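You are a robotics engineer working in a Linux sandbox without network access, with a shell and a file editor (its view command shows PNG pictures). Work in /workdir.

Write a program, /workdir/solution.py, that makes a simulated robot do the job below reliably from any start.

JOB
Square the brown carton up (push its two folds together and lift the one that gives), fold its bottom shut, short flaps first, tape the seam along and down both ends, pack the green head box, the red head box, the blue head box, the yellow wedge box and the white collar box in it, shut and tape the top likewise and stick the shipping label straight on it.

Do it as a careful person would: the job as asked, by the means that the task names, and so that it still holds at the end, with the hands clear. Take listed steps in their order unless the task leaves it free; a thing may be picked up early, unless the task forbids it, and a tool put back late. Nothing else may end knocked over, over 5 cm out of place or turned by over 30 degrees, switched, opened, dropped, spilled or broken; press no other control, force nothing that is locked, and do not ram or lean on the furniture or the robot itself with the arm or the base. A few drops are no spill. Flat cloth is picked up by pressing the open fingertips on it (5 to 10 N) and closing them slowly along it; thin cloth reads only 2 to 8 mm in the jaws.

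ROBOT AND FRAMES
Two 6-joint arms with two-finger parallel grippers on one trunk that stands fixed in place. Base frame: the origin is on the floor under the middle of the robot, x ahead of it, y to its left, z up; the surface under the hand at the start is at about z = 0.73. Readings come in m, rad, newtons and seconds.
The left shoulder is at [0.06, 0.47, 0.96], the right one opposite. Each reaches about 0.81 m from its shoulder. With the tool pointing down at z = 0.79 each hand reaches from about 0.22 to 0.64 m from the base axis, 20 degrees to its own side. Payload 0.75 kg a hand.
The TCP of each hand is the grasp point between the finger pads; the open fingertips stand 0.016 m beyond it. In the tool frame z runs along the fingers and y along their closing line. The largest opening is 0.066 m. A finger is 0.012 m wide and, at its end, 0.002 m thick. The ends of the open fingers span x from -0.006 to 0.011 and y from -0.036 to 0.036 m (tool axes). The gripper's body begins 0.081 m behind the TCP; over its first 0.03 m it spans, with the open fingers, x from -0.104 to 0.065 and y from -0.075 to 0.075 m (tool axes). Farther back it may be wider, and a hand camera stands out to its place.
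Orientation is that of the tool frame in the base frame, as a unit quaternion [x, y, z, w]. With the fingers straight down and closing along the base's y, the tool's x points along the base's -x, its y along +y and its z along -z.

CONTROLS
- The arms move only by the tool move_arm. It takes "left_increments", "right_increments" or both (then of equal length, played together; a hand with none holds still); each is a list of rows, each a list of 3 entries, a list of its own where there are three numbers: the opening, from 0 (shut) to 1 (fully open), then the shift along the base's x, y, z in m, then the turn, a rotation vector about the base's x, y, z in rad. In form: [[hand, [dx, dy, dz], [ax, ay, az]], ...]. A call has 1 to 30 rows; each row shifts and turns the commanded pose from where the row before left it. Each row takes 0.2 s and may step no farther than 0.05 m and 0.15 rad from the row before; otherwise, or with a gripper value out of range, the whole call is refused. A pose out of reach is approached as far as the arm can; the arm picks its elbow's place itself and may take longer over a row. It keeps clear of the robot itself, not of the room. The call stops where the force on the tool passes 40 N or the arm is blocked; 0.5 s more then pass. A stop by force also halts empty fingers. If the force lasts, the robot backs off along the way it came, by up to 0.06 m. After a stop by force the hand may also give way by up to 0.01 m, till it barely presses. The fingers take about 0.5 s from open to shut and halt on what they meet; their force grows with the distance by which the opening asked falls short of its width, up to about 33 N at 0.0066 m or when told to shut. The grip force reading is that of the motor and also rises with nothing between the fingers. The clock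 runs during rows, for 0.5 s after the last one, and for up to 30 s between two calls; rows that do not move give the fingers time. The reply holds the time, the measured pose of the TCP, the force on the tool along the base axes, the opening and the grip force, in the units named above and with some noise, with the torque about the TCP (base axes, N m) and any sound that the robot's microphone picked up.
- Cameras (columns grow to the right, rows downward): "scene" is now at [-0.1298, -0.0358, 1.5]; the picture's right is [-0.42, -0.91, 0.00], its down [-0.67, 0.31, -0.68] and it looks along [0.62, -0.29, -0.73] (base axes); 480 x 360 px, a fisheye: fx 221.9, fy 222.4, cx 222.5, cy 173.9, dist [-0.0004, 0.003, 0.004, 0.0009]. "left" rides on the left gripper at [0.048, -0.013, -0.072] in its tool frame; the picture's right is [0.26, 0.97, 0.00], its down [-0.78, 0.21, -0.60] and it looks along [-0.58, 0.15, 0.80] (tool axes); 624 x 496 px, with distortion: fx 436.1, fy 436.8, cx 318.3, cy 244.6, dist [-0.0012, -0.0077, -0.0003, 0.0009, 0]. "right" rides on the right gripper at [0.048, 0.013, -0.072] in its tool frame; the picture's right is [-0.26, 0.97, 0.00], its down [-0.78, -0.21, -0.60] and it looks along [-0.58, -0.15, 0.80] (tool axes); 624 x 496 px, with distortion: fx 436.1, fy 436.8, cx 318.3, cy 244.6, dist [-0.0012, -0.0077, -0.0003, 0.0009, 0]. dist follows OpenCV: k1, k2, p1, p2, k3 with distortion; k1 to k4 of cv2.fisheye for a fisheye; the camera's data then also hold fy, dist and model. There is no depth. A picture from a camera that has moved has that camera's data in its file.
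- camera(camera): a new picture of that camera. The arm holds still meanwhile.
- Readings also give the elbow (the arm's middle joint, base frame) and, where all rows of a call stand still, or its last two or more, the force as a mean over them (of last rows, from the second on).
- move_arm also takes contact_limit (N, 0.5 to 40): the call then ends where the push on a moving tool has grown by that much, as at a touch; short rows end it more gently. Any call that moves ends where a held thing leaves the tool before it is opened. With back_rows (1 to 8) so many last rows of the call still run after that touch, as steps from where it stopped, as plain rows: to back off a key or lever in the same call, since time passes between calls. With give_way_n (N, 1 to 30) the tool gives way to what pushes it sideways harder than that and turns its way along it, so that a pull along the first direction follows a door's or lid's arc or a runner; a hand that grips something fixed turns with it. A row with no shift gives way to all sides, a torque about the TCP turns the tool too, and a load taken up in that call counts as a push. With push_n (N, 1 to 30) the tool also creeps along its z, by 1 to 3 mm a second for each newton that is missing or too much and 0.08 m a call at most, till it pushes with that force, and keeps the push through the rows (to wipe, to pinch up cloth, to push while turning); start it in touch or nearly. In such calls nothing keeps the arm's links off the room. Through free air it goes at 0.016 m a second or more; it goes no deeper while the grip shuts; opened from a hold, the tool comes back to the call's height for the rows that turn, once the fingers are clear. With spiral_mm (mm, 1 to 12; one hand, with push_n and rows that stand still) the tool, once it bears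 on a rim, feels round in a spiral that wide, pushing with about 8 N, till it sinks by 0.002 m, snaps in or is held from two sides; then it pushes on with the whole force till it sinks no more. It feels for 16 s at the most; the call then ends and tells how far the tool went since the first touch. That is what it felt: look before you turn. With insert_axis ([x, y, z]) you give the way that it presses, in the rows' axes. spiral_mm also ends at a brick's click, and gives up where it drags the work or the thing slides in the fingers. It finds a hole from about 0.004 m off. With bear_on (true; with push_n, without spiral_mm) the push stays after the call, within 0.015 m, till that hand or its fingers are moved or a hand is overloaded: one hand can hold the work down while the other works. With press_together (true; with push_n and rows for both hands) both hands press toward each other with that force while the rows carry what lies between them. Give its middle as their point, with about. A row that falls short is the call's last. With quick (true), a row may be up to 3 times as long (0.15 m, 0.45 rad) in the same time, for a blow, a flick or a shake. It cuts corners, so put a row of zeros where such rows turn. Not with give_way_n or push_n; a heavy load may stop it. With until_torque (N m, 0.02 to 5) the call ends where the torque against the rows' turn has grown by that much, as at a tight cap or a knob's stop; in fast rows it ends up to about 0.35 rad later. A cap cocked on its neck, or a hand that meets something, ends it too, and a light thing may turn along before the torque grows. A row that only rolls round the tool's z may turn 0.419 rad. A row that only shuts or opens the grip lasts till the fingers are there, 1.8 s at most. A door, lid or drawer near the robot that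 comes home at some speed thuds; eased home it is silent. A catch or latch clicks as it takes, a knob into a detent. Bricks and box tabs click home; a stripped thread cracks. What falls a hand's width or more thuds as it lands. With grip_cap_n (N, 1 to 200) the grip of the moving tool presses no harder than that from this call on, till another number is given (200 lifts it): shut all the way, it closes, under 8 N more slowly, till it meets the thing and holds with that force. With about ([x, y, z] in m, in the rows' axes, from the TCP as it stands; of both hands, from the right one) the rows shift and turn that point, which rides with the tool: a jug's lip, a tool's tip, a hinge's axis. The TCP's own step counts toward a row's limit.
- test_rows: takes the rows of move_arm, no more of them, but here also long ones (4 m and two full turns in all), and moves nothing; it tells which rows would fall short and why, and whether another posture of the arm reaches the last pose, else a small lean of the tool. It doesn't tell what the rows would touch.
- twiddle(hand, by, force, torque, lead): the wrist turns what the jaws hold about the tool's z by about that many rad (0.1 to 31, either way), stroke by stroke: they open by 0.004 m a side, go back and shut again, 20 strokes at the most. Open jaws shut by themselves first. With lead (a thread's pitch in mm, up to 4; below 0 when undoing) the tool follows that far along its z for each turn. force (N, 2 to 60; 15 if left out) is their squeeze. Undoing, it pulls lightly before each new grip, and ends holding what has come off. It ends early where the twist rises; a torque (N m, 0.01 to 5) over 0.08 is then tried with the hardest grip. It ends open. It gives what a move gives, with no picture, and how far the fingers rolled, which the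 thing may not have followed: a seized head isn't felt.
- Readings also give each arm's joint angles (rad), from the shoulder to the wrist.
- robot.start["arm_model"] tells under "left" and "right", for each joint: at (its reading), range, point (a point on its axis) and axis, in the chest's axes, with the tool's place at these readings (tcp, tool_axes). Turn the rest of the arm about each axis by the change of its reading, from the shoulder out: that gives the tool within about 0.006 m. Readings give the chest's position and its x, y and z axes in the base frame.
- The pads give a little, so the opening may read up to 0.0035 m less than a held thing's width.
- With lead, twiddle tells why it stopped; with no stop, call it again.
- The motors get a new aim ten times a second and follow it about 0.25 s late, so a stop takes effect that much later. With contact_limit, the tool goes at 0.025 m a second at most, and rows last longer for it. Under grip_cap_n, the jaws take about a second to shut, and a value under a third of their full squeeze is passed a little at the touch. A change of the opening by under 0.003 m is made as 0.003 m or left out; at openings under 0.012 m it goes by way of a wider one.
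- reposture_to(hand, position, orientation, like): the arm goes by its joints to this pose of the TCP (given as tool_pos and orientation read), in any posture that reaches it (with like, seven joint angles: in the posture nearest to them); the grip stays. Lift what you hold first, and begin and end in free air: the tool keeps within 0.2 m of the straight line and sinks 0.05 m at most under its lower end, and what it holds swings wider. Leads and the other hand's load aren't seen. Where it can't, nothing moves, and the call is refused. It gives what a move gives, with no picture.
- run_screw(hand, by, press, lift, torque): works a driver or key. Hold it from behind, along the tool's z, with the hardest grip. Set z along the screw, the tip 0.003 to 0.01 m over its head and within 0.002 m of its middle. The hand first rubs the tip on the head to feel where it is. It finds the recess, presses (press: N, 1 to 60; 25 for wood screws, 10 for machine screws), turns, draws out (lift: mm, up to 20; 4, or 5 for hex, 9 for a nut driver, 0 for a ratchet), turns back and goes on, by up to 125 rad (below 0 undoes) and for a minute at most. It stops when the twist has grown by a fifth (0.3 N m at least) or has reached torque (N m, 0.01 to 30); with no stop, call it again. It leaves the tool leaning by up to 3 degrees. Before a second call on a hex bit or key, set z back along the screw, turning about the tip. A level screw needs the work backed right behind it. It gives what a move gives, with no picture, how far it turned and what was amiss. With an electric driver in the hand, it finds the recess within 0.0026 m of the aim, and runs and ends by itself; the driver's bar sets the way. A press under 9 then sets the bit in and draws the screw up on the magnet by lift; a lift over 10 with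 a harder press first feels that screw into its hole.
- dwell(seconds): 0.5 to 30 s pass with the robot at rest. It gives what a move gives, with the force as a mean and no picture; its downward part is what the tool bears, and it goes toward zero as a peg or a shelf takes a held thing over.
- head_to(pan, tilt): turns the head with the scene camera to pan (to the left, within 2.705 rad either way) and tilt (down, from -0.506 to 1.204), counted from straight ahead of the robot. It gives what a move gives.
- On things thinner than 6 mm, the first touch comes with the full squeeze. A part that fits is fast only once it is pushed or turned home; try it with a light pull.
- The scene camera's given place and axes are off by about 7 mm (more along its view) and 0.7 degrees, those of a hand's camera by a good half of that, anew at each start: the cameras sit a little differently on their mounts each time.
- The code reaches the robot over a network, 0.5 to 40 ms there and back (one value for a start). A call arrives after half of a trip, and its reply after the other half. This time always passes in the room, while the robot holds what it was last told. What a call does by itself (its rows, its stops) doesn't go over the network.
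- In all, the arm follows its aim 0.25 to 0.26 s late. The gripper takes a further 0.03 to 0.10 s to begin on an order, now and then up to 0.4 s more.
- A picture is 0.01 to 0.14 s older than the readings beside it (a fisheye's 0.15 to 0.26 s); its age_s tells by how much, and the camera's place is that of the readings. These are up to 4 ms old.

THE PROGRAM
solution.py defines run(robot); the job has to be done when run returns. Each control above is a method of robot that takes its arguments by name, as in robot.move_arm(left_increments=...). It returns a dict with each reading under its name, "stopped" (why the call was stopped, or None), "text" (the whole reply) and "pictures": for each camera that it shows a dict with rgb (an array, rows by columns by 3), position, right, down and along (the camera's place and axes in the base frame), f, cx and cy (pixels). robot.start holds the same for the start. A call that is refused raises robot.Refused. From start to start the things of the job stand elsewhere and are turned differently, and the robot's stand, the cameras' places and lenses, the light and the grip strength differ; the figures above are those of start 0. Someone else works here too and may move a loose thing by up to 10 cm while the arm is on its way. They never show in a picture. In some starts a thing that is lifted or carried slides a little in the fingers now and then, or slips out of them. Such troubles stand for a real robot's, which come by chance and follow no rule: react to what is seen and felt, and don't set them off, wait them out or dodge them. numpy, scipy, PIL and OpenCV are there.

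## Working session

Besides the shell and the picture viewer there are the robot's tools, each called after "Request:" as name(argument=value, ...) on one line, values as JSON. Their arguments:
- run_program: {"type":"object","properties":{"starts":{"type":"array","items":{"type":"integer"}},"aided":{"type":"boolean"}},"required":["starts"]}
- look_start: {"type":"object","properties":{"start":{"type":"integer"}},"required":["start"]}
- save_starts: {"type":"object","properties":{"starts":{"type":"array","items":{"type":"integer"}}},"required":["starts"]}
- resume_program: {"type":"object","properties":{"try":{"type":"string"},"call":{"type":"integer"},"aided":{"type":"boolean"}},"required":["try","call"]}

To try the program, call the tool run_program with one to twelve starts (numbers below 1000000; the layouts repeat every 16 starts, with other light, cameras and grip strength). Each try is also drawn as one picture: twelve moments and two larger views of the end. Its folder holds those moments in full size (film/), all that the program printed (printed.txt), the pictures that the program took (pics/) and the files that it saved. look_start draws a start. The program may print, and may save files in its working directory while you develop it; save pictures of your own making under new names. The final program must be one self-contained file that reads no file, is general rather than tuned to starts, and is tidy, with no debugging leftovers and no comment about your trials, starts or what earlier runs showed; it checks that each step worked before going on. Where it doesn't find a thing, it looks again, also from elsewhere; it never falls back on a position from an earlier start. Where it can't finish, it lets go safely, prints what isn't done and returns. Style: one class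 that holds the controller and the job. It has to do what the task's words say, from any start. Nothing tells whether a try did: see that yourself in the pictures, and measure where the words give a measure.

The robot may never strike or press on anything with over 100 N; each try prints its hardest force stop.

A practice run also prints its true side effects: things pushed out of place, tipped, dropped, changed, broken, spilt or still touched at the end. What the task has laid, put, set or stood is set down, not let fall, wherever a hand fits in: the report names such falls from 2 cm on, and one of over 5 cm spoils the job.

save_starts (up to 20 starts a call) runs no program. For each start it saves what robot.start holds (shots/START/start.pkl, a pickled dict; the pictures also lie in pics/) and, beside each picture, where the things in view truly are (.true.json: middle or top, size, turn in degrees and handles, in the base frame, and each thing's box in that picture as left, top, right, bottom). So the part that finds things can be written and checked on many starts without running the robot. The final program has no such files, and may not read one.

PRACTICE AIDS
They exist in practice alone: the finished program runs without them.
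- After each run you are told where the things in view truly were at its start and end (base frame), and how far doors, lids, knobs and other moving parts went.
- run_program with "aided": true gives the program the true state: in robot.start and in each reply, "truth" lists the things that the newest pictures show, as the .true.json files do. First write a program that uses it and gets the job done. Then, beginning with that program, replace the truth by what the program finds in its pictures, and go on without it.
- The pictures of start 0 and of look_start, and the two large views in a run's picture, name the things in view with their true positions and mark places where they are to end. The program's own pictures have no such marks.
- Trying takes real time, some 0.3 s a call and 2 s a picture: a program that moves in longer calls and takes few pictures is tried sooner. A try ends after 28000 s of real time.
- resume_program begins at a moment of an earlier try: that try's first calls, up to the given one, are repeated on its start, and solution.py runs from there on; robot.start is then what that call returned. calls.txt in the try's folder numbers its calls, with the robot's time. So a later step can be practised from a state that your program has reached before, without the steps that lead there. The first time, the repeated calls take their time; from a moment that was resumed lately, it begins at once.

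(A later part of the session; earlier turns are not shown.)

```bash
cd /workdir; cat src/40_ctrl.py src/50_see.py
```

```text
class CartonPacker:
    """Controls both arms and does the job."""

    def __init__(self, robot):
        self.robot, self.reply = robot, robot.start
        self.offsets = {hand: np.zeros(6) for hand in HANDS}
        self.mounts = {camera: np.zeros(6) for camera in (*HANDS, 'scene')}
        self.mats = {}
        self.grip = dict.fromkeys(HANDS, 1.)
        self.load = {hand: np.zeros((0, 4)) for hand in HANDS}  # balls round what is held, in tool axes
        self.weight = {hand: (TIP, 0.) for hand in HANDS}
        self.contact = dict.fromkeys(HANDS, TIP)
        self.push = {hand: np.zeros(3) for hand in HANDS}
        self.trim = {hand: np.zeros(6) for hand in HANDS}
        self.drift = {hand: np.zeros(6) for hand in HANDS}  # the way each joint turned last, from -1 to 1
        self.sent = {hand: self.reading(hand) for hand in HANDS}
        self.goal = {hand: self.tool(hand) for hand in HANDS}
        self.unsure = set(HANDS)  # hands whose commanded pose is not exactly known
        self.sounds = ''
        self.places = {}  # of the things that lie on the table
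        self.headroom = .09  # kept above the table on the way
        self.lying, self.corner, self.upper, self.lower = True, 2., np.zeros(4), np.zeros(4)  # of the carton

    # Readings.

    def reading(self, hand):
        return pose(self.reply[hand + '_tool_pos'], Rotation.from_quat(self.reply[hand + '_orientation']).as_matrix())

    def joints(self, hand):
        return np.delete(np.array(self.reply[hand + '_joint angles']), 2)

    def width(self, hand):
        return self.reply[hand + '_width']

    def torques(self, hand, q):
        """What the joints bear from the push and from the weight that is held."""
        tool, points, axes = chain(hand, q)
        middle, weight = self.weight[hand]
        loads = ((self.contact[hand], self.push[hand]), (middle, UP * weight))
        return sum((np.cross(apply(tool, point) - points, force) * axes).sum(1) for point, force in loads)

    def error(self, hand, q):
        """How far each joint truly is from its reading."""
        return self.offsets[hand] + LINK_GIVE * (gravity(hand, q) - self.torques(hand, q))

    def tool(self, hand):
        q = self.joints(hand)
        return forward(hand, q + self.error(hand, q)) @ inverse(forward(hand, q)) @ self.reading(hand)

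    def order(self, hand, q):
        """The joint angles to ask for so that the joints truly come to q."""
        weight = gravity(hand, q)
        friction = (STICTION + LOADED_STICTION * np.abs(weight)) * self.drift[hand]
        return q - self.error(hand, q) + SERVO_GIVE * self.torques(hand, q) - DROOP * weight + friction

    def note_turn(self, hand, turn):
        self.drift[hand] = np.clip(self.drift[hand] + turn / .004, -1, 1)

    def posture(self, hand, frame, near=None):
        near = self.joints(hand) if near is None else near
        q = solve(hand, frame, near)
        return near if q is None else q

    def miss(self, hand):
        return difference(self.tool(hand), self.goal[hand])

    def balls(self, hand):
        return np.vstack([hand_balls(max(self.width(hand), self.grip[hand] * JAW)), self.load[hand]])

    # Motion.

    def play(self, rows, **options):
        """Sends one call of rows per hand; returns why it ended early, if it did."""
        before = {hand: self.reading(hand) for hand in rows}
        self.reply = self.robot.move_arm(**{hand + '_increments': r for hand, r in rows.items()}, **options)
        self.sounds += self.reply.get('heard', '') + ' '
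        why = self.reply['stopped'] or next((key for key in self.reply if 'out of reach' in key), None)
        if why or 'push_n' in options:
            self.unsure |= set(rows)
        for hand in rows if why else ():
            if "row's line" in why:
                whole = np.sum([np.r_[shift, turn] for _, shift, turn in rows[hand]], axis=0)
                share = whole[:3] @ (self.reading(hand) - before[hand])[:3, 3] / (whole[:3] @ whole[:3])
                self.sent[hand] = moved(self.sent[hand], whole * (share - 1))
            else:
                self.sent[hand] = self.reading(hand)
            self.push[hand], self.trim[hand], self.goal[hand] = np.zeros(3), np.zeros(6), self.tool(hand)
        return why

    def row(self, hand, target):
        step = difference(self.sent[hand], target)
        step[:3] *= min(1, .0499 / (np.linalg.norm(step[:3]) + 1e-9))
        step[3:] *= min(1, .149 / (np.linalg.norm(step[3:]) + 1e-9))
        self.sent[hand] = moved(self.sent[hand], step)
        return [self.grip[hand], step[:3].tolist(), step[3:].tolist()]

    def move(self, paths, speed=.15, turn=.5, push=None, wait=0, **options):
        """Moves hands together along straight lines through a pose or as many poses each.

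        push gives the force with which each hand is to bear on its contact, at the end or at each pose.
        """
        paths = {hand: [self.goal[hand], *np.reshape(path, (-1, 4, 4))] for hand, path in paths.items()}
        count = len(next(iter(paths.values()))) - 1
        forces = {hand: np.vstack([self.push[hand], np.broadcast_to((push or {}).get(hand, 0.), (count, 3))])
                  for hand in paths}
        costs = np.full(count, 1e-6)
        for hand, path in paths.items():
            steps = np.array([difference(a, b) for a, b in zip(path, path[1:])])
            costs = np.max([costs, np.linalg.norm(steps[:, :3], axis=1) / (.2 * speed),
                            np.linalg.norm(steps[:, 3:], axis=1) / (.2 * turn),
                            np.linalg.norm(np.diff(forces[hand], axis=0), axis=1) / 3], axis=0)
        total = np.r_[0, np.cumsum(costs)]
        shares = np.interp(np.linspace(0, total[-1], math.ceil(total[-1]) + 1)[1:], total, np.arange(count + 1))
        shares = np.r_[shares, [count] * wait]
        for first in range(0, len(shares), 30):
            rows = {hand: [] for hand in paths}
            for hand, path in paths.items():
                q = self.posture(hand, self.goal[hand])
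                for share in shares[first:first + 30]:
                    k = min(int(share), count - 1)
                    goal = self.goal[hand] = blend(path[k], path[k + 1], share - k)
                    self.push[hand] = forces[hand][k] + (share - k) * (forces[hand][k + 1] - forces[hand][k])
                    q, before = self.posture(hand, goal, q), q
                    self.note_turn(hand, q - before)
                    target = forward(hand, self.order(hand, q)) @ inverse(forward(hand, q)) @ goal
                    rows[hand].append(self.row(hand, moved(target, self.trim[hand])))
            why = self.play(rows, **options)
            if why:
                return why
        return None

    def glide(self, paths, **options):
        """A move that has to run to its end."""
        why = self.move(paths, **options)
        require(not why, f'a move was cut short ({why})')

    def settle(self, *hands, within=.002, tries=3):
        """Makes up for what the joints' friction leaves of a move."""
        for _ in range(tries):
            off = [hand for hand in hands if np.linalg.norm(self.miss(hand)[:3]) > within]
            if not off:
                return
            for hand in off:
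                self.note_turn(hand, self.posture(hand, self.goal[hand]) - self.posture(hand, self.tool(hand)))
                self.trim[hand] = self.trim[hand] + .75 * self.miss(hand)
            self.glide({hand: self.goal[hand] for hand in off}, push=dict(self.push))

    def touch(self, hand, expected, way=-UP, doubt=.007, force=4):
        """Moves slowly on till the hand meets something near a pose; returns by how much it went beyond that pose."""
        for _ in range(3):
            met = self.move({hand: shifted(expected, way * (doubt + .012))}, speed=.02, contact_limit=force)
            beyond = way @ (self.tool(hand) - expected)[:3, 3]
            if not met or beyond > -doubt:
                break
        return np.clip(beyond, -doubt, doubt)

    def jaws(self, hand, opening, rows=4):
        self.grip[hand] = min(opening / JAW, 1.)
        return self.move({hand: self.goal[hand]}, push=dict(self.push), wait=rows)

    def gap_function(self, hand, obstacles):
        """The distance of that arm, by its joint angles, from the obstacles and the other arm."""
        other, balls = OTHER[hand], self.balls(hand)
        others, sizes = arm_balls(other, self.joints(other) + self.offsets[other], self.balls(other))

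        def gap(q):
            points, radii = arm_balls(hand, q, balls)
            between = np.linalg.norm(points[:, None] - others, axis=2) - radii[:, None] - sizes
            return min((distances(points, obstacles) - radii).min(), between.min() - .01)
        return gap

    def ease(self, hand, poses, obstacles=(), opening=0.):
        """How well a hand can pass through poses; below 0 it is short of reach or of room."""
        q, worst = solve(hand, poses[0]), 1.
        for frame in poses:
            q = None if q is None else solve(hand, frame, q)
            if q is None:
                return -1.
            worst = min(worst, margin(q) - .08, q[4] - .25)
            if obstacles and worst > 0:
                points, radii = arm_balls(hand, q, hand_balls(opening))
                worst = min(worst, 30 * (distances(points, obstacles) - radii).min())
        return worst

    def go(self, hand, goal, room=.025, speed=.22, bend=1):
        """Takes a hand to a pose by its joints, round everything that is known."""
        end = solve(hand, goal, bend=bend)
        require(margin(end) > 0, f'the {hand} hand cannot reach {goal[:3, 3].round(2)}')
        self.push[hand], self.trim[hand] = np.zeros(3), np.zeros(6)
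        begin = self.posture(hand, self.sent[hand])
        if hand in self.unsure:
            self.reposture(hand, begin)
        obstacles = [*self.obstacles(), region((-1, -2, 0), (2, 2, TABLE + self.headroom))]
        way = plan(2 * begin - self.order(hand, begin), end, self.gap_function(hand, obstacles), room)
        require(way, f'there is no free way for the {hand} hand')
        self.note_turn(hand, way[-1] - way[-2])
        way = [begin] + [self.order(hand, q) for q in way[1:]]
        rows = []
        for a, b in zip(way, way[1:]):
            if a[4] * b[4] < 0:  # a straight wrist is crossed by its pitch alone
                straight, side = a + (b - a) * a[4] / (a[4] - b[4]), np.eye(6)[4] * np.sign(a[4]) * .15
                self.send(hand, rows + self.joint_rows(hand, a, straight + side, speed))
                rows, a = [], straight - side
                self.reposture(hand, a)
            rows += self.joint_rows(hand, a, b, speed)
        self.goal[hand] = goal
        self.send(hand, rows)

    def reposture(self, hand, q):
        frame = self.sent[hand] = forward(hand, q)
        self.unsure.discard(hand)
        self.reply = self.robot.reposture_to(hand=hand, position=frame[:3, 3].tolist(), like=np.insert(q, 2, 0).tolist(),
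                                             orientation=Rotation.from_matrix(frame[:3, :3]).as_quat().tolist())

    def joint_rows(self, hand, a, b, speed):
        frames = [forward(hand, q) for q in np.linspace(a, b, 21)]
        steps = np.array([difference(p, q) for p, q in zip(frames, frames[1:])]) * 20
        count = max(np.abs(b - a).max() / .2, np.linalg.norm(steps[:, :3], axis=1).max() / (.2 * speed),
                    np.linalg.norm(steps[:, 3:], axis=1).max() / .13)
        return [self.row(hand, forward(hand, q)) for q in np.linspace(a, b, int(count) + 2)[1:]]

    def send(self, hand, rows):
        for first in range(0, len(rows), 30):
            why = self.play({hand: rows[first:first + 30]})
            require(not why, f'the {hand} hand was stopped on its way ({why})')

    # Seeing.

    def look(self, camera):
        picture = self.robot.camera(camera=camera)['pictures'][camera]
        zoom = 2 if camera == 'scene' else 1
        view = {'camera': camera, 'model': picture['model'], 'dist': picture['dist'],
                'rgb': cv2.resize(picture['rgb'].astype(np.float32), None, fx=zoom, fy=zoom),
                'focal': np.array([picture['f'], picture['fy']]) * zoom,
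                'middle': (np.array([picture['cx'], picture['cy']]) + .5) * zoom - .5,
                'read': pose(picture['position'], np.column_stack([picture[k] for k in ('right', 'down', 'along')]))}
        if camera != 'scene':
            q = self.joints(camera)
            view['read'] = inverse(forward(camera, q)) @ view['read']
            view['joints'] = q + self.error(camera, q) - self.offsets[camera]
        view['pose'] = camera_pose(view, self.offsets.get(camera), self.mounts[camera])
        if camera in self.mats:
            self.classify(view)
        return view

    def classify(self, view):
        """Adds the colours to a view, and the pixels in which the robot itself may be in the way."""
        camera = view['camera']
        view['colours'] = colour_maps(view, self.mats[camera])
        blind = np.zeros(view['rgb'].shape[:2], np.uint8)
        for hand in HANDS:
            points, radii = arm_balls(hand, self.joints(hand) + self.offsets[hand], self.balls(hand))
            depths = (points - view['pose'][:3, 3]) @ view['pose'][:3, 2]
            for pixel, depth, radius in zip(project(view, view['pose'], points), depths, radii):
                if hand != camera and depth > .05 and np.abs(pixel).max() < 3000:
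                    cv2.circle(blind, pixel.astype(int).tolist(), int(view['focal'][0] * (radius + .015) / depth), 1, -1)
        dark, plain = (np.uint8(view['colours'][name] > .5) for name in ('dark', 'plain'))
        if camera == 'scene':
            blind |= cv2.dilate(paint(view, contours(view, view['pose'], [PLINTH], .1)), disc(6))
            blind &= cv2.dilate(cv2.morphologyEx(dark | plain, cv2.MORPH_OPEN, disc(2)), disc(3))
        else:
            blind = cv2.dilate(cv2.morphologyEx(dark, cv2.MORPH_OPEN, disc(6)), disc(2))
        view['blind'] = blind.astype(np.float32)

    def carton_pose(self, place, corner):
        """The carton's middle; its x runs along the long walls to the left."""
        if self.lying:
            return lying_pose(place, corner)
        return flat(place, TABLE + HEIGHT / 2 + (FLAP if self.lower[0] < 45 else .002))

    def rim(self):
        return shifted(self.carton_pose(self.places['carton'], self.corner), UP * HEIGHT / 2)

    def layers(self, name, place):
        """How a thing looks that lies at a place."""
        if name == 'carton':
            parts = carton_parts(self.corner, self.upper, self.lower)
            return [('brown', placed(self.carton_pose(place, self.corner), parts))]
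        if name == 'gun':
            return gun_layers(flat(place, TABLE + GUN_HEIGHT))
        return feeder_layers(place) if name == 'label' else box_layers(name, place)

    def outline(self, name, place):
        frame = flat(place)
        parts = [part for _, parts in self.layers(name, place) for part in placed(inverse(frame), parts)]
        return bounds(frame, parts + [GUN_HEAD] * (name == 'gun'))

    def obstacles(self, *ignored):
        return FURNITURE + [self.outline(name, place) for name, place in self.places.items() if name not in ignored]

    def spot(self, view, name):
        """Seeks a thing all over the table in one view; returns its place or None."""
        colour, height, inner, outer, middle, headings = SIGNS[name]

        def model(place):
            return self.layers(name, place)

        found = []
        for blob in blobs(view, colour, TABLE + height, inner, outer, 5):
            trials = [np.r_[blob - rz(h)[:2, :2] @ middle, h] for h in headings]
            place = search([view], model, max(trials, key=lambda p: match(view, model(p))), (inner / 2, inner / 2, 15), 3)
            place = fit([view], model, place, (.01, .01, 10))[0]
            found.append((match(view, model(place)), place))
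        score, place = max(found, key=lambda item: item[0], default=(0, None))
        return place if score > .5 else None

    def refind(self, view, name):
        """Corrects a thing's place by one view; tells whether the thing was seen."""
        def model(place):
            return self.layers(name, place)

        place = search([view], model, self.places[name], (.012, .012, 9), 3)
        place = fit([view], model, place, (.01, .01, 10))[0]
        score = match(view, model(place))
        if score < .9 and (other := self.spot(view, name)) is not None and match(view, model(other)) > score + .03:
            place, score = other, match(view, model(other))
        if score > .55:
            self.places[name] = place
        return score > .55

    def seek(self, name):
        """Looks for a thing with the head, then with each hand, till it is found."""
        for hand, point in [(None, None), ('scene', None), *LOOKOUTS]:
            if hand == 'scene':
                self.park()
            elif hand:
                self.grip[hand] = 1.
                self.go(hand, eye_at(hand, [*point, TABLE], .4, aim(0)))
            view = self.look(hand or 'scene')
            if name in self.places:
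                if self.refind(view, name):
                    return
            elif (place := self.spot(view, name)) is not None:
                self.places[name] = place
                return
        raise RuntimeError(f'the {TITLES[name]} is not to be seen')

    def see_carton(self, doubt=.015, corner=2., flaps=(0, 0, 0, 0), cameras=('scene',)):
        """Measures the carton's place, corner and upper flaps, given how far each may be from what is expected."""
        def model(x):
            return [('brown', placed(self.carton_pose(x[:3], x[3]), carton_parts(x[3], x[4:], self.lower)))]

        views = [self.look(camera) for camera in cameras]
        spread = np.r_[doubt, doubt, doubt * 400, corner, flaps]
        x = search(views, model, np.r_[self.places['carton'], self.corner, self.upper], spread, 3)
        x = fit(views, model, x, spread + 1e-3)[0]
        self.places['carton'], self.corner, self.upper = x[:3], x[3], x[4:]
        return match(views[0], model(x))

    def calibrate(self, views):
        """Fits the joints' offsets, the cameras' mounts and the things' places to the views, all at once."""
        names = [name for name in ('carton', *BOXES) if name in self.places]
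        cameras = [*HANDS, 'scene']
        mount = [.004] * 3 + [.007] * 3
        spread = np.r_[np.tile(np.radians([1, 1, 1, 3, 2, 3]), 2), mount, mount, [.007] * 3 + [.012] * 3,
                       np.tile([.0008] * 3 + [.003] * 3, len(views)), np.tile([.03, .03, 15], len(names))]
        start = np.r_[np.zeros(30 + 6 * len(views)), np.concatenate([self.places[name] for name in names])]

        def places(x):
            return dict(zip(names, x[-3 * len(names):].reshape(-1, 3)))

        def model(x):
            return [layer for name, place in places(x).items() for layer in self.layers(name, place)]

        def poses(x):
            rows = x[:30 + 6 * len(views)].reshape(-1, 6)
            return [nudged(camera_pose(view, rows[cameras.index(view['camera'])], rows[2 + cameras.index(view['camera'])]),
                           own * (view['camera'] != 'scene')) for view, own in zip(views, rows[5:])]

        x, _, counts = fit(views, model, start, spread, (70, 50, 30, 18, 10, 6, 4, 3), poses)
        self.offsets = dict(zip(HANDS, x[:12].reshape(2, 6)))
        self.mounts = dict(zip(cameras, x[12:30].reshape(3, 6)))
        self.places.update(places(x))
        for view, camera in zip(views, poses(x)):
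            view['pose'] = camera
        for hand in HANDS:
            self.goal[hand] = self.tool(hand)
        return counts
```

```bash
cd /workdir; cat src/60_boxes.py src/70_square.py; cat dev/h.py dev/x.py
```

```text
    # Finding everything.

    def park(self, *hands):
        for hand in hands or HANDS:
            if np.linalg.norm(difference(self.goal[hand], PARKED[hand])) > .02:
                self.go(hand, PARKED[hand])

    def survey(self):
        """Finds the things, and learns from them how the arms and the cameras truly stand."""
        self.park()
        self.reply = self.robot.head_to(**HEAD)
        taken = [(self.look('scene'), self.reply)]
        for hand, (middle, directions) in SURVEY.items():
            for direction in directions:
                self.go(hand, eye_at(hand, [*middle, TABLE], .36, aim(*direction)))
                taken.append((self.look(hand), self.reply))
            self.park(hand)
        views, latest = [view for view, _ in taken], self.reply
        for camera in (*HANDS, 'scene'):
            self.mats[camera] = mat_colour([view for view in views if view['camera'] == camera])
        for view, self.reply in taken:
            self.classify(view)
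        self.reply = latest
        for name in ('carton', *BOXES):
            place = next((place for view in views if (place := self.spot(view, name)) is not None), None)
            if place is not None:
                self.places[name] = place
        require('carton' in self.places, 'the carton is not to be seen')
        require(np.median(self.calibrate(views)) > 60, 'the cameras do not agree on where the things are')
        self.headroom = .04
        view = self.look('scene')
        for name in TITLES:
            if name in self.places and self.refind(view, name):
                continue
            self.places[name] = self.spot(view, name)
            if self.places[name] is None:
                del self.places[name]
                self.seek(name)

    # The small boxes. A grip is the tool's pose in the axes of a box, from the middle of its underside.

    @staticmethod
    def approach(hand, place, grip, lean=0):
        """The poses from which a hand looks at a box, comes down on it and grips it."""
        grasp = flat(place) @ pose(UP * (.015 + .0003 * abs(lean)), rx(lean)) @ pose(-UP * .015) @ grip
        return [eye_at(hand, apply(flat(place), UP * .015), .2, grasp[:3, :3]), shifted(grasp, UP * .045), grasp]

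    def grips(self, name, place, obstacles, shapes, least=0.):
        """The ways to take a box by its long sides, the best first; a shape is a tilt, a lean, a shift and a height."""
        found = []
        for hand, toward, (tilt, lean, shift, height) in product(HANDS, (0, 180), shapes):
            grip = turned(rz(toward)) @ pose((shift, 0, height), aim(0, tilt))
            ease = self.ease(hand, self.approach(hand, place, grip, lean), obstacles, BOXES[name][1] + .022)
            if ease > least:
                flaws = abs(tilt - PACKING_TILT) / 500 + abs(lean) / 70 + abs(shift) * 4 + .15 * (hand == 'right')
                found.append((flaws - min(ease, .2), hand, grip, lean))
        return [way[1:] for way in sorted(found, key=lambda way: way[0])]

    def packing_grips(self, name, place, least=0.):
        shapes = [(PACKING_TILT, 0, 0, GRIP_HEIGHTS[name])]
        return self.grips(name, place, [*self.obstacles(name, 'carton'), OPEN_CARTON], shapes, least)

    def pick(self, name, choose):
        """Takes a box up from the table by the first of the ways that choose(place) gives; returns it or None."""
        length, width, height = BOXES[name]
        for _ in range(6):
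            expected = self.places[name]
            way = next(iter(choose(expected)), None)
            if way is None:
                return None
            hand, grip, lean = way[:3]
            self.park(OTHER[hand])
            self.grip[hand] = 1.
            self.go(hand, self.approach(hand, expected, grip, lean)[0])
            if not self.refind(self.look(hand), name):
                self.seek(name)
                continue
            place = self.places[name]
            place[2] = expected[2] + wrap(place[2] - expected[2], 180)
            if np.linalg.norm(place[:2] - expected[:2]) > .015 or abs(place[2] - expected[2]) > 12:
                continue
            _, above, grasp = self.approach(hand, place, grip, lean)
            self.grip[hand] = min((width + .024) / JAW, 1.)
            self.glide({hand: above})
            self.settle(hand, tries=2)
            if not self.move({hand: grasp}, speed=.08):
                self.settle(hand, tries=3)
                self.jaws(hand, 0)
                if abs(self.width(hand) - width) < .006:
                    self.weight[hand] = (apply(inverse(grip), UP * height / 2), BOX_WEIGHTS[name])
                    self.load[hand] = np.array([[*apply(inverse(grip), (x, 0, height / 2)), .025]
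                                                for x in (.015 - length / 2, 0, length / 2 - .015)])
                    self.glide({hand: shifted(grasp, UP * .055)}, speed=.1)
                    return way
                self.jaws(hand, width + .024)
            self.glide({hand: above})
        raise RuntimeError(f'the {TITLES[name]} could not be picked up')

    def let_go(self, hand, opening):
        self.weight[hand], self.load[hand] = (TIP, 0.), np.zeros((0, 4))
        self.jaws(hand, opening)

    def in_the_way(self, name):
        length, width, _ = BOXES[name]
        edge = [(x * length, y * width, 0) for x in (-.5, 0, .5) for y in (-.5, .5)]
        return distances(apply(flat(self.places[name]), edge), WORK_AREA).min() < 0

    def ways_aside(self, name, place):
        """Ways to take a box, each with the nearest free place from which it can be packed."""
        length, width, _ = BOXES[name]
        others = self.obstacles(name)
        spares = np.mgrid[.23:.6:.025, -.44:.46:.025, -180:180:30].reshape(3, -1).T
        along = np.column_stack([np.cos(np.radians(spares[:, 2])), np.sin(np.radians(spares[:, 2])), 0 * spares[:, 2]])
        spines = [spares * [1, 1, 0] + UP * (TABLE + .005) + along * (length - width) * k for k in (-.5, 0, .5)]
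        spares = spares[np.all([(distances(points, others) > .055) & (distances(points, WORK_AREA) > .035)
                                for points in spines], axis=0)]
        spares = spares[np.argsort(np.hypot(*(spares - place)[:, :2].T) + np.abs(wrap(spares[:, 2] - place[2])) / 3000)]
        shapes = product((20, 0, 30, 40, 50, -15, -30), (0, -10, 10, -20, 20), (0, -.018), [.026])
        for hand, grip, lean in self.grips(name, place, self.obstacles(name, 'carton'), shapes)[:20]:
            for spare in spares[np.linalg.norm(spares[:, :2] - SHOULDER[hand][:2], axis=1) < .7]:
                if (self.ease(hand, self.approach(hand, spare, grip), others, width + .022) > .1
                        and self.packing_grips(name, spare, .1)):
                    yield hand, grip, lean, spare
                    break

    def set_aside(self, name):
        """Moves a box to a better place; tells whether there was a way to."""
        way = self.pick(name, lambda place: self.ways_aside(name, place))
        if way is None:
            return False
        hand, grip, _, spare = way
        del self.places[name]
        down = flat(spare) @ grip
        self.go(hand, shifted(down, UP * .055), room=.012)
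        self.glide({hand: shifted(down, UP * .012)}, speed=.1)
        self.settle(hand, within=.004, tries=1)
        self.glide({hand: shifted(down, -UP * .002)}, speed=.04)
        self.let_go(hand, BOXES[name][1] + .024)
        self.places[name] = spare
        self.glide({hand: shifted(down, UP * .06)})
        return True

    def clear_work_area(self):
        for _ in range(3):
            for name in sorted(BOXES, key=lambda name: -self.places[name][1]):
                if self.in_the_way(name) or not self.packing_grips(name, self.places[name], .02):
                    self.set_aside(name)
            self.park()
            view = self.look('scene')
            for name in BOXES:
                self.refind(view, name)
            if not any(map(self.in_the_way, BOXES)):
                return
        raise RuntimeError('the work area could not be cleared')

    # Squaring the carton.

    @staticmethod
    def dragging(hand, point, start, end):
        """The path of a fingertip that stays on one point of the flat carton."""
        path = []
        for share in np.linspace(0, 1, 5):
            spot = apply(flat(start + share * (end - start)), point)
            reach = (spot - SHOULDER[hand])[:2]
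            tilt = np.interp(np.linalg.norm(reach), (.3, .55), (-10, 11))
            path.append(tip_at(spot, aim(bearing(reach), tilt, bearing(reach))))
        return path

    def drag(self, points, start, end):
        paths = {hand: self.dragging(hand, point, start, end) for hand, point in points.items()}
        for hand in paths:
            self.grip[hand] = 0.
            self.go(hand, shifted(paths[hand][0], UP * .06), room=.02)
        self.glide({hand: path[0] for hand, path in paths.items()}, speed=.06)
        if not self.move({hand: self.goal[hand] for hand in paths}, wait=8, push_n=11):
            self.move({hand: path[1:] for hand, path in paths.items()}, speed=.04, push_n=11)
        REP('dragged')
        self.glide({hand: shifted(self.goal[hand], UP * .07) for hand in paths}, speed=.1)
        self.places['carton'] = end

    def pulls(self, start):
        """Pulls of the right hand on the flat carton's left end, each with its cost and where the carton trails to."""
        ring = [(x, y, .005) for x in np.linspace(-.26, .11, 14) for y in (-.124, .124)]
        ring += [(x, y, .005) for x in (-.26, .11) for y in np.linspace(-.1, .1, 8)]
        others = self.obstacles('carton')[1:]
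        for side, way, length in product((-.1, 0, .1), range(45, 181, 15), (.04, .08, .12)):
            point, step = np.array([.09, side, .011]), rz(way) @ X * length
            heading = start[2] + 1300 * abs(side) * np.cross(rz(start[2]) @ unit(point + X * .075), step)[2]
            end = np.r_[(apply(flat(start), point) + step - rz(heading) @ point)[:2], heading]
            swept = np.vstack([apply(flat(start + share * (end - start)), ring) for share in (.25, .5, .75, 1)])
            room = min(distances(swept, others).min(), swept[:, 0].min() - .135, .015)
            if self.ease('right', self.dragging('right', point, start, end), others) > 0:
                yield np.linalg.norm((end - SQUARING) * (1, 1, .004)) - 10 * room, point, end

    def lay_out_carton(self):
        """Drags the flat carton to where both hands can square it."""
        for _ in range(8):
            self.seek('carton')
            place = self.places['carton']
            place[2] = 90 + wrap(place[2] - 90)
            if np.linalg.norm((place - SQUARING) / (.012, .015, 4)) < 1.2:
                return
            if self.ease('left', self.dragging('left', DRAG_POINTS['left'], place, SQUARING)) > .05:
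                self.drag(DRAG_POINTS, place, SQUARING)
            else:
                _, point, end = min(self.pulls(place), key=lambda pull: pull[0])
                self.drag({'right': point}, place, end)
                self.park('right')
        raise RuntimeError('the flat carton could not be laid out')

    def backstop(self, tilt, out=0., lift=0., force=0):
        """The left fingertip on the table before the left fold, aimed into the carton so as to bear a force."""
        point = (LENGTH / 2 + .004 + out - .00075 * force, .00055 * force, lift)
        return flat(self.places['carton']) @ tip_at(point, aim(180, tilt, -90))

    def set_backstop(self, tilt):
        """Returns the table's height as the left fingertip feels it."""
        self.grip['left'] = 0.
        self.go('left', self.backstop(tilt, .02, .06))
        self.glide({'left': self.backstop(tilt, .012, .014)}, speed=.1)
        floor = -self.touch('left', self.backstop(tilt, .012)) - .003
        self.glide({'left': self.backstop(tilt, .012, floor)})
        return floor

    def push_folds(self):
        """Pushes the flat carton's folds together and lifts the right one as it gives."""
        base = flat(self.places['carton'])

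        def finger(corner, lift, out=0.):
            point = (-LENGTH / 2 - WIDTH * cos(corner) - .004 - out, 0, WIDTH * (sin(corner) - sin(2)) + lift)
            return base @ tip_at(point, aim(0, 25, 90))

        floor = self.set_backstop(25)
        self.grip['right'] = 0.
        self.go('right', finger(2, .06, .012))
        self.glide({'right': finger(2, .014, .01)}, speed=.1)
        level = .003 - self.touch('right', finger(2, 0, .01))
        self.glide({'right': finger(2, level, .01)})
        self.settle('right', within=.0015, tries=2)
        REP('ready')
        for corner, force in PUSHES:
            if self.move({'left': self.backstop(25 if corner < 48 else 48, 0, floor, force),
                          'right': finger(corner, level - .00008 * corner)},
                         speed=.04, turn=.3, push={'right': base[:3, 0] * force}):
                break
            REP(corner)
        else:
            self.glide({'right': [finger(corner, level) for corner in (70, 55, 40)]}, speed=.06)
        self.glide({'left': [self.backstop(48, .02, .01), self.backstop(48, .06, .07)],
                    'right': [shifted(self.goal['right'], step - base[:3, 0] * .05) for step in (0, UP * .08)]}, speed=.08)
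        self.corner = 30.

    def overbend(self):
        """Bends the half-open carton well past square, so that it springs back to square."""
        base = flat(self.places['carton'])
        along = base[:3, 0]

        def fork(corner, lift=0., out=0.):
            """One finger behind the right fold, and the other's tip on the upper wall."""
            x = JAW - out - LENGTH / 2 - WIDTH * cos(corner) - BOARD * sin(corner)
            return base @ tip_at((x, 0, 2 * BOARD + WIDTH * sin(corner) + lift), aim(0, 13, 90), TIP + Y * JAW / 2)

        floor = self.set_backstop(48)
        self.grip['right'], self.contact['right'] = 1., TIP - Y * JAW / 2 - UP * .01
        self.go('right', fork(self.corner, .05, .02))
        self.glide({'right': fork(self.corner, .003, .018)}, speed=.08)
        self.settle('right', within=.003, tries=1)
        for corner in (self.corner, *np.linspace(self.corner, 95, 5)[1:]):
            self.glide({'left': self.backstop(48, 0, floor, 8), 'right': fork(corner, .002)},
                       speed=.05, push={'right': along * 8})
            REP(round(corner))
        self.glide({'right': fork(97)}, speed=.04, push={'right': along * 4 - UP * 10})
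        self.glide({'left': [self.backstop(48, .05, .01), self.backstop(48, .12, .1)]})
        REP('left gone')
        self.move({'right': [fork(corner) for corner in range(100, 136, 5)]}, speed=.05,
                  push={'right': along * 3 - UP * 8})
        REP('135')
        self.move({'right': fork(137)}, push={'right': along * 9 - UP * 21}, wait=5)
        REP('max')
        self.glide({'right': [fork(corner, .002) for corner in range(135, 89, -5)] + [fork(90, .05, .01)]}, speed=.06)
        self.contact['right'], self.corner = TIP, 84.
        self.glide({'right': fork(90, .07, .14)})

    def square(self):
        for _ in range(6):
            if self.corner < 12:
                self.corner = 2.
                self.lay_out_carton()
                MARK('laid')
                self.push_folds()
            else:
                self.overbend()
            self.see_carton(doubt=.008, corner=30)
            MARK('opened')
            if abs(self.corner - 90) < 12:
                return
        raise RuntimeError('the carton could not be squared')
"""development harness for the real program"""
import pickle, os, time, glob, traceback, numpy as np, cv2
import warnings; warnings.filterwarnings("ignore")
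import real; from real import *
import harness
from harness import load
np.set_printoptions(precision=3,suppress=True,linewidth=200)
NAMES={'green':'green head box','red':'red head box','blue':'blue head box','yellow':'yellow wedge box','white':'white collar box','label':'shipping label','carton':'brown carton','gun':'red tape gun'}
f=lambda v,k=1000:' '.join(f'{x*k:.0f}' for x in v)
class Rec(harness.Rec):
    def __getattr__(s,name):
        fn=getattr(s.r,name)
        def call(**kw):
            r=fn(**kw); s.n+=1
            if 'truth' in r: s.truth=r['truth']
            pickle.dump((s.n,name,kw,r),s.f); s.f.flush()
            if r.get('stopped') and 'contact_limit' not in kw: print(f'   [{s.n}] stopped:',r['stopped'][:110])
            for k in r:
                if 'out of reach' in k: print(f'   [{s.n}]',k[:10],'SHORT',str(r[k])[:90])
            if r.get('heard','rip').replace('rip','').strip(', '): print(f'   [{s.n}] heard',r['heard'])
            return r
        return call
def true_place(R,k):
    t=R.T().get(NAMES[k])
    if t and k=='carton': print('   ',tcarton(R,R.J))
    if t: return np.r_[(t['handles'][0] if k=='gun' else t['centre'])[:2],t['yaw']+{'carton':180,'label':90}.get(k,0)]
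def err(R,J,k):
    t=true_place(R,k); p=J.places.get(k)
    return '?' if t is None or p is None else f'{(p[0]-t[0])*1000:.0f},{(p[1]-t[1])*1000:.0f},{wrap(p[2]-t[2],180 if k in BOXES else 360):.0f}'
def tcarton(R,J):
    try: C,sh,fl=harness.true_carton(R)
    except Exception: return 'true?'
    x=C[:3,0]*np.sign(C[1,0]); hd=np.degrees(np.arctan2(x[1],x[0])); E=J.carton_pose(J.places['carton'],J.corner)
    up='b' if C[2,2]<0 else 't'; sh=90 if sh is None else sh
    tilt=np.degrees(np.arccos(min(1,np.abs(C[2,:3]).max())))
    return f"true({f(C[:3,3])} h{hd:.0f} c{sh:.0f} t{tilt:.0f}) {up}[{' '.join(f'{fl[w+up]:.0f}' if w+up in fl else '?' for w in ('brfl' if (C[:3,1]@rz(hd)[:,1])<0 else 'frbl'))}] err({f(E[:3,3]-C[:3,3])} h{J.places['carton'][2]-hd:.0f}) est c{J.corner:.0f} [{f(J.upper,1)}]"
def show(view,layers,gain=1.3):
    im=np.clip(view['rgb'][...,::-1]*gain,0,255).astype(np.uint8).copy(); im[view['blind']>0]//=2; im[...,2][view['blind']>0]+=50
    for c,parts in layers:
        for poly,*_ in contours(view,view['pose'],parts,.02): cv2.polylines(im,[np.round(np.clip(poly,-9000,9000)*16).astype(np.int32)],True,(0,255,0),1,shift=4)
    return im
DRY=False
def begin(robot,run=None,n=None):
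    R=Rec(robot); R.J=J=CartonPacker(R); t0=time.time()
    if run:
        p=sorted(glob.glob(f'/workdir/runs/{run}*/state_{n}.pkl'),key=len)[0]; J.__dict__.update(pickle.load(open(p,'rb'))); R.n=n
    def mark(name=''):
        pickle.dump({k:v for k,v in J.__dict__.items() if k!='robot' and not callable(v)},open(f'state_{R.n}.pkl','wb')); print(f'== {name} @{R.n} t={J.reply.get("time_s")} real={time.time()-t0:.0f}')
    def rep(tag='',hands=HANDS):
        print(R.n,tag,*[f"{h[0].upper()}({f(apply(J.tool(h),TIP))}) e({f(-J.miss(h)[:3])}) F({f(J.reply[h+'_wrist_force'],1)}) w{J.width(h)*1000:.0f}" for h in hands],'|',tcarton(R,J))
    see=J.see_carton
    def see_carton(*a,**k):
        m=see(*a,**k); print(R.n,'see',f'{m:.2f}',tcarton(R,J)); return m
    J.see_carton=see_carton
    ref=J.refind
    def refind(view,name):
        ok=ref(view,name)
        if view['camera']!='scene' or not ok or name=='carton': print(R.n,'refind',name,view['camera'],ok,f(J.places[name][:2]),round(J.places[name][2]),'err',err(R,J,name))
        return ok
    J.refind=refind
    if DRY:
        robot.bind(J); J.see_carton=lambda *a,**k:1.; J.look=lambda c:None; J.refind=lambda v,n:True
        def touch(hand,expected,*a,**k): J.glide({hand:expected}); return 0.
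        J.touch=touch
    real.REP=rep; real.MARK=mark
    return R,J,mark,rep
from h import *
def run(robot):
    R,J,mark,rep=begin(robot,'056_start1',90)
    J.square(); mark('square')
```

```bash
cd /workdir; cat dev/job.py; cat runs/031*/x.py 2>/dev/null | head -80; ls runs/031* | head
```

```text
from base import *
from harness import *
import vis
X,Y=np.eye(3)[:2]
TIP=(.0035,0,.017)
def lowest(C,slabs):
    return min(apply(C@S,np.array([[a,b,c] for a in(-1,1) for b in(-1,1) for c in(-1,1)])*h)[:,2].min() for _,S,h in slabs)
def bounds(C,slabs):
    P=np.vstack([apply(S,np.array([[a,b,c] for a in(-1,1) for b in(-1,1) for c in(-1,1)])*h) for _,S,h in slabs]); T,h=span(P.min(0),P.max(0)); return C@T,h
class Job(Base):
    def obstacles(s):
        return ROOM+[bounds(s.C,vis.carton(s.shear,s.flaps)),span((.5,-.12,.7),(.66,.03,.81)),span((.62,-.7,.7),(.9,-.2,1.0)),span((.2,.05,.7),(.7,.35,.766))]+([] if s.load['right'] is not None else [span((.24,-.63,.7),(.58,-.48,.79))])
    def see(s):
        s.look('scene'); s.C,s.shear,s.flaps=true_carton(s.robot); return s.C
    def rim(s):
        """frame on the upper rim of the standing carton: x along the seam toward the left, z up"""
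        C=s.C; x=C[:3,0]*np.sign(C[1,0]); return pose(C[:3,3]+UP*.048,rz(np.degrees(np.arctan2(x[1],x[0]))))
    def ok(s,why):
        assert not why,why
    def tumble(s,to,slabs,start=0,turn=90,opening=1.,up=0):
        C=s.C; a=C[:3,0]*np.sign(C[1,0]); F=pose(C[:3,3]+UP*up,rz(np.degrees(np.arctan2(a[1],a[0]))-90)); held=inv(F)@C
        def hands(F,ang,p):
            return {h:F@pose(R=ry(start+ang))@tip(-SG[h]*Y*(.1135-p*(1 if h=='left' else 1.5)),aim(90*SG[h],90-25*np.cos(np.radians(start+ang)),0),(0,0,.017)) for h in HANDS}
        far=hands(F,0,-.04)
        s.ok(s.move(**{h:sh(s.goal[h],UP*.03+Y*SG[h]*-.1) for h in HANDS},grips={h:opening for h in HANDS}))
        for h in HANDS: s.ok(s.swing(h,sh(far[h],UP*.1+Y*SG[h]*-.02),1))
        s.ok(s.move(**far))
        s.ok(s.move(**hands(F,0,-.008),speed=.1)); s.settle(*HANDS); s.rep('beside')
        s.ok(s.move(**hands(F,0,.008),speed=.04,keep=True,wait=1)); s.look('scene'); s.rep('squeezed')
        path=[]
        for u in np.linspace(0,1,10):
            G=blend(F,pose([to[0],to[1],F[2,3]],rz(to[2])),u); G[2,3]+=.73+(.012 if 0<u<1 else .002)-lowest(G@pose(R=ry(turn*u))@held,slabs); path.append(hands(G,turn*u,.008))
        s.ok(s.move(**{h:[p[h] for p in path[:5]] for h in HANDS},speed=.08,turn=.4,keep=True)); s.look('scene'); s.rep('half')
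        s.ok(s.move(**{h:[p[h] for p in path[5:]] for h in HANDS},speed=.08,turn=.4,keep=True,wait=1)); s.look('scene'); s.rep('down')
        s.ok(s.move(**hands(G,turn,-.03),speed=.05,keep=True)); s.rep('off')
    def stand(s,to):
        C=s.C; slabs=vis.carton(s.shear); S=C@dict((n,T) for n,T,_ in slabs)['rb']; t=S[:3,0]*np.sign(S[2,0]); ax=C[:3,2]
        z=unit(ax-t); x=unit(-ax-t); G=pose(S[:3,3]-ax*(.038-.014)+t*.02,np.column_stack([x,np.cross(z,x),z]))
        s.ok(s.move(right=sh(s.goal['right'],UP*.05),grips={'right':.7}))
        s.ok(s.swing('right',sh(G,-z*.06+UP*.06),1)); s.ok(s.move(right=sh(G,-z*.05))); s.settle('right')
        s.ok(s.move(right=G,speed=.08,keep=True)); s.rep('at flap')
        s.ok(s.move(grips={'right':0},wait=4,keep=True)); s.look('scene'); s.rep('shut')
        F=pose(C[:3,3],rz(np.degrees(np.arctan2(ax[1],ax[0])))); held=inv(F)@C; hand=inv(F)@G; path=[]
        for u in np.linspace(0,1,13)[1:]:
            P=blend(F,pose([to[0],to[1],F[2,3]],rz(to[2])),u)@pose(R=ry(90*u)); P[2,3]+=.73+(.008 if u<1 else .002)-lowest(P@held,slabs); path.append(P@hand)
        for k in (0,4,8):
            s.ok(s.move(right=path[k:k+4],speed=.1,turn=.4,keep=True,wait=k//8)); s.look('scene'); s.rep(k)
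        s.ok(s.move(grips={'right':.5},wait=3,keep=True)); s.ok(s.move(right=sh(path[-1],-path[-1][:3,2]*.06),keep=True))
    def short(s,h,a,r=.03,out=0):
        g=-SG[h]; f=np.radians(a); p=np.array([g*(.112-r*np.sin(f)+.004*np.cos(f)+out),0,-.004+r*np.cos(f)+.003*np.sin(f)])
        return s.W@tip(p,aim(180 if g>0 else 0,np.interp(a,[0,90,130],[35,20,0]),-90 if g>0 else 90))
    def long(s,h,side,a,r=.06,x=0.):
        g=-SG[h]; f=np.radians(a); p=np.array([x,side*(.075-r*np.sin(f)+.006*np.cos(f)),r*np.cos(f)+.003*np.sin(f)])
        return s.W@tip(p,aim(180 if g>0 else 0,45,0))
    def hold(s,x,z,tilt=45): return s.W@tip([x,0,z],aim(180,tilt,0))
ROL=np.array([.231,-.0326,0])
GUN=np.array([[u,0,0,.016] for u in (-.055,-.03,0,.03,.06)]+[[.1285+.03*np.cos(a),.026+.03*np.sin(a),z,.027] for a in np.arange(6)*1.047 for z in(-.008,.008)]+[[.2,-.02,z,.022] for z in(-.015,.015)]+[[.231,-.0326,z,.014] for z in (-.018,0,.018)])
def gun(p,t,psi):
    """gun pose with its roller at p, its nose leaned by psi from straight down toward the travel t"""
    f=np.radians(psi); u=-UP*np.cos(f)+t*np.sin(f); v=-UP*np.sin(f)-t*np.cos(f); Rg=np.column_stack([u,v,np.cross(u,v)])
    return pose(np.asarray(p)-Rg@ROL,Rg)
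def gunkit(R,J,hands=('right',)):
    rep=reporter(R,J,hands); dry='Dry' in str(R.r)
    at=lambda x,z,psi,y=0:gun(apply(J.W,[x,y,z]),J.W[:3,0],psi)@inv(J.TG)
    def see(tag,left=False):
        J.see(); rep(tag); G=true_gun(R,J.tool('right')@J.TG)
        if G is not None and not dry: J.TG=inv(J.tool('right'))@G
        J.point['right']=apply(J.TG,ROL); G=inv(J.W)@J.tool('right')@J.TG
        print('    roller',(apply(G,ROL)*1000).round(),'axis',G[:3,2].round(2),'psi',np.degrees(np.arctan2(G[0,0],-G[2,0])).round(),J.now['right_torque'],[t['name'] for t in R.truth if 'tape' in t['name']][1:])
        if left: J.look('left')
    return rep,at,see
def flip(J,to,rep,F=10):
    slabs=vis.carton(J.shear,J.flaps); A=J.rim()@pose([0,0,-.05]); held=inv(A@pose(R=rx(180)))@J.C
    def hands(A,ang,out): return {'left':A@pose(R=rx(ang))@tip([.1145+out,0,0],aim(180,90-33*np.cos(np.radians(ang)),0)),'right':A@tip([-.1145-out,0,0],aim(0,57,0))}
    sq=lambda A:{h:A[:3,0]*SG[h]*F for h in HANDS}
    J.grip={'left':1.,'right':0.}
    for h in HANDS: J.ok(J.go(h,hands(A,180,.035)[h]))
    J.ok(J.move(**hands(A,180,.008),speed=.1)); J.settle(*HANDS); rep('beside')
    J.ok(J.move(**hands(A,180,0),speed=.03,keep=True,wait=1,push=sq(A))); J.look('scene'); rep('squeezed')
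    path=[]
    for u in np.linspace(0,1,19):
        G=blend(A,pose([to[0],to[1],A[2,3]],rz(to[2])),u); ang=180*(1-u); G[2,3]+=.73+(.015 if u<1 else -.001)-lowest(G@pose(R=rx(ang))@held,slabs); path.append((hands(G,ang,0),sq(G)))
    for a,b in ((0,6),(6,13),(13,19)):
        J.ok(J.move(**{h:[p[h] for p,_ in path[a:b]] for h in HANDS},push={h:[f[h] for _,f in path[a:b]] for h in HANDS},speed=.08,turn=.4,keep=True)); J.look('scene'); rep(b)
    J.ok(J.move(**hands(G,0,.03),speed=.05,keep=True)); J.see(); rep('off')
def outer(J,h,side,a,r=.047,x=.03):
    g=-SG[h]; f=np.radians(a); p=np.array([g*x,side*(.077+r*np.sin(f)-.006*np.cos(f)),r*np.cos(f)+.003*np.sin(f)])
    return J.W@tip(p,aim(180 if g>0 else 0,22,0))
def splay(J,rep,top=100):
    S={'left':1,'right':-1}; J.W=J.rim(); J.grip={h:0 for h in HANDS}
    def F(h,a,r=.047): f=np.radians(a); return J.W[:3,:3]@[0,S[h]*np.cos(f),-np.sin(f)]*(.05+.23*f)/r
    for h in HANDS: J.ok(J.go(h,sh(outer(J,h,S[h],-25),UP*.06)))
    J.ok(J.move(**{h:outer(J,h,S[h],-20) for h in HANDS},speed=.1)); J.settle(*HANDS); J.see(); rep('in')
    for a in (15,35,55,75,top):
        J.ok(J.move(**{h:outer(J,h,S[h],a) for h in HANDS},speed=.05,keep=True,push={h:F(h,a) for h in HANDS})); J.settle(*HANDS,tol=.005,n=2); J.see(); rep(a)
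    J.robot.dwell(seconds=12)
    J.ok(J.move(**{h:[outer(J,h,S[h],75),outer(J,h,S[h],45),sh(outer(J,h,S[h],20),UP*.05)] for h in HANDS},speed=.06,keep=True)); J.see(); rep('free')
def carry(J,to,roll,r0,z=-.068):
    J.point={h:np.array(TIP) for h in HANDS}; slabs=vis.carton(J.shear,J.flaps); A=J.rim()@pose([0,0,z]); held=inv(A)@J.C
    hands=lambda A,ang,out=0:{h:A@tip([-SG[h]*(.1145+out),0,0],aim(180 if h=='left' else 0,82,SG[h]*(ang+r0))) for h in HANDS}
    J.grip={h:0. for h in HANDS}; sq=lambda A,F=10:{h:A[:3,0]*SG[h]*F for h in HANDS}
    for h in HANDS: J.ok(J.go(h,hands(sh(A,UP*.02),0,.03)[h]))
    J.ok(J.move(**hands(A,0,.008),speed=.1)); J.settle(*HANDS)
    J.ok(J.move(**hands(A,0),speed=.03,keep=True,wait=1,push=sq(A))); path=[]
    for u in np.linspace(0,1,19):
        G=blend(A,pose([to[0],to[1],A[2,3]],rz(to[2])),u); ang=roll*u; G[2,3]+=.73+(.025 if u<1 else -.004)-lowest(G@pose(R=rx(ang))@held,slabs); path.append((hands(G,ang),sq(G)))
    J.ok(J.move(**{h:[p[h] for p,_ in path] for h in HANDS},push={h:[f[h] for _,f in path] for h in HANDS},speed=.08,turn=.4,keep=True))
    J.ok(J.move(**hands(G,roll,.03),speed=.05,keep=True)); J.ok(J.move(**hands(sh(G,UP*.06),roll,.04)))
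from job import *
def run(robot):
    R=Rec(robot); J=Job(R); restore(J,'028',123); rep=Job.rep=staticmethod(reporter(R,J)); S={'left':-1,'right':1}
    def F(h,a,r): f=np.radians(a); return J.W[:3,:3]@[0,-S[h]*np.cos(f),-np.sin(f)]*(.05+.23*f)/r
    for a,r in ((15,.048),(35,.047),(55,.047),(72,.048),(90,.05)):
        J.ok(J.move(**{h:J.long(h,S[h],a,r) for h in HANDS},speed=.05,keep=True,push={h:F(h,a,r) for h in HANDS})); J.settle(*HANDS,tol=.005,n=2); J.see(); rep(a); assert 'Dry' in str(robot) or min(J.flaps['fb'],J.flaps['bb'])>a-25
    R.dwell(seconds=10)
    J.ok(J.move(**{h:[J.long(h,S[h],70,.05),J.long(h,S[h],45,.052),sh(J.long(h,S[h],30,.06),UP*.04)] for h in HANDS},speed=.06,keep=True)); J.see(); rep('free'); assert 'Dry' in str(robot) or min(J.flaps['fb'],J.flaps['bb'])>40; J.W=J.rim(); R.mark(J)
    J.ok(J.move(**{h:sh(J.goal[h],UP*.01-J.W[:3,0]*SG[h]*.06) for h in HANDS},grips={'left':1}))
    G=pose([.32,-.584,.759],rz(10)); J.grip['right']=.7; H=pose([.052,0,-.005],aim(0,30,0)); J.TG=inv(H)
    J.ok(J.go("right",sh(G@H,UP*.07))); J.settle('right'); print('#',np.degrees(J.joints('right')).round())
    J.ok(J.move(right=G@H,speed=.08,keep=True)); J.settle('right',n=2)
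    J.ok(J.move(grips={'right':0},wait=4,keep=True)); J.see(); rep('gun'); print(gunerr(R,J)); R.mark(J); J.W=J.rim()
    J.ok(J.move(left=J.hold(.06,.07))); J.settle('left')
    J.ok(J.move(left=J.hold(.06,.002),speed=.04,keep=True,push={'left':-UP*13})); J.see(); rep('hold'); R.mark(J)
    J.load['right']=np.column_stack([apply(J.TG,GUN[:,:3]),GUN[:,3]]); J.weight['right']=np.r_[apply(J.TG,[.1,.01,0]),5]; J.point['right']=apply(J.TG,ROL)
    N=np.array([.24,0,-.029]); P=[G@pose(N+[-.06*a/60,0,.002+.0003*a],ry(a))@pose(-N)@H for a in range(0,61,10)]
    J.ok(J.move(right=sh(G@H,UP*.03),speed=.15)); J.ok(J.go('right',sh(P[-1],UP*.06))); J.see(); rep('up'); print(gunerr(R,J)); R.mark(J)
    t=J.W[:3,0]; at=lambda x,z,psi:gun(apply(J.W,[x,0,z]),t,psi)@H
    J.ok(J.go('right',at(-.16,-.05,15))); J.settle('right'); J.see(); rep('near'); print(gunerr(R,J)); R.mark(J)
calls.txt
film
film.png
log.pkl
pics
printed.txt
solution.py
state_145.pkl
state_154.pkl
state_158.pkl
```

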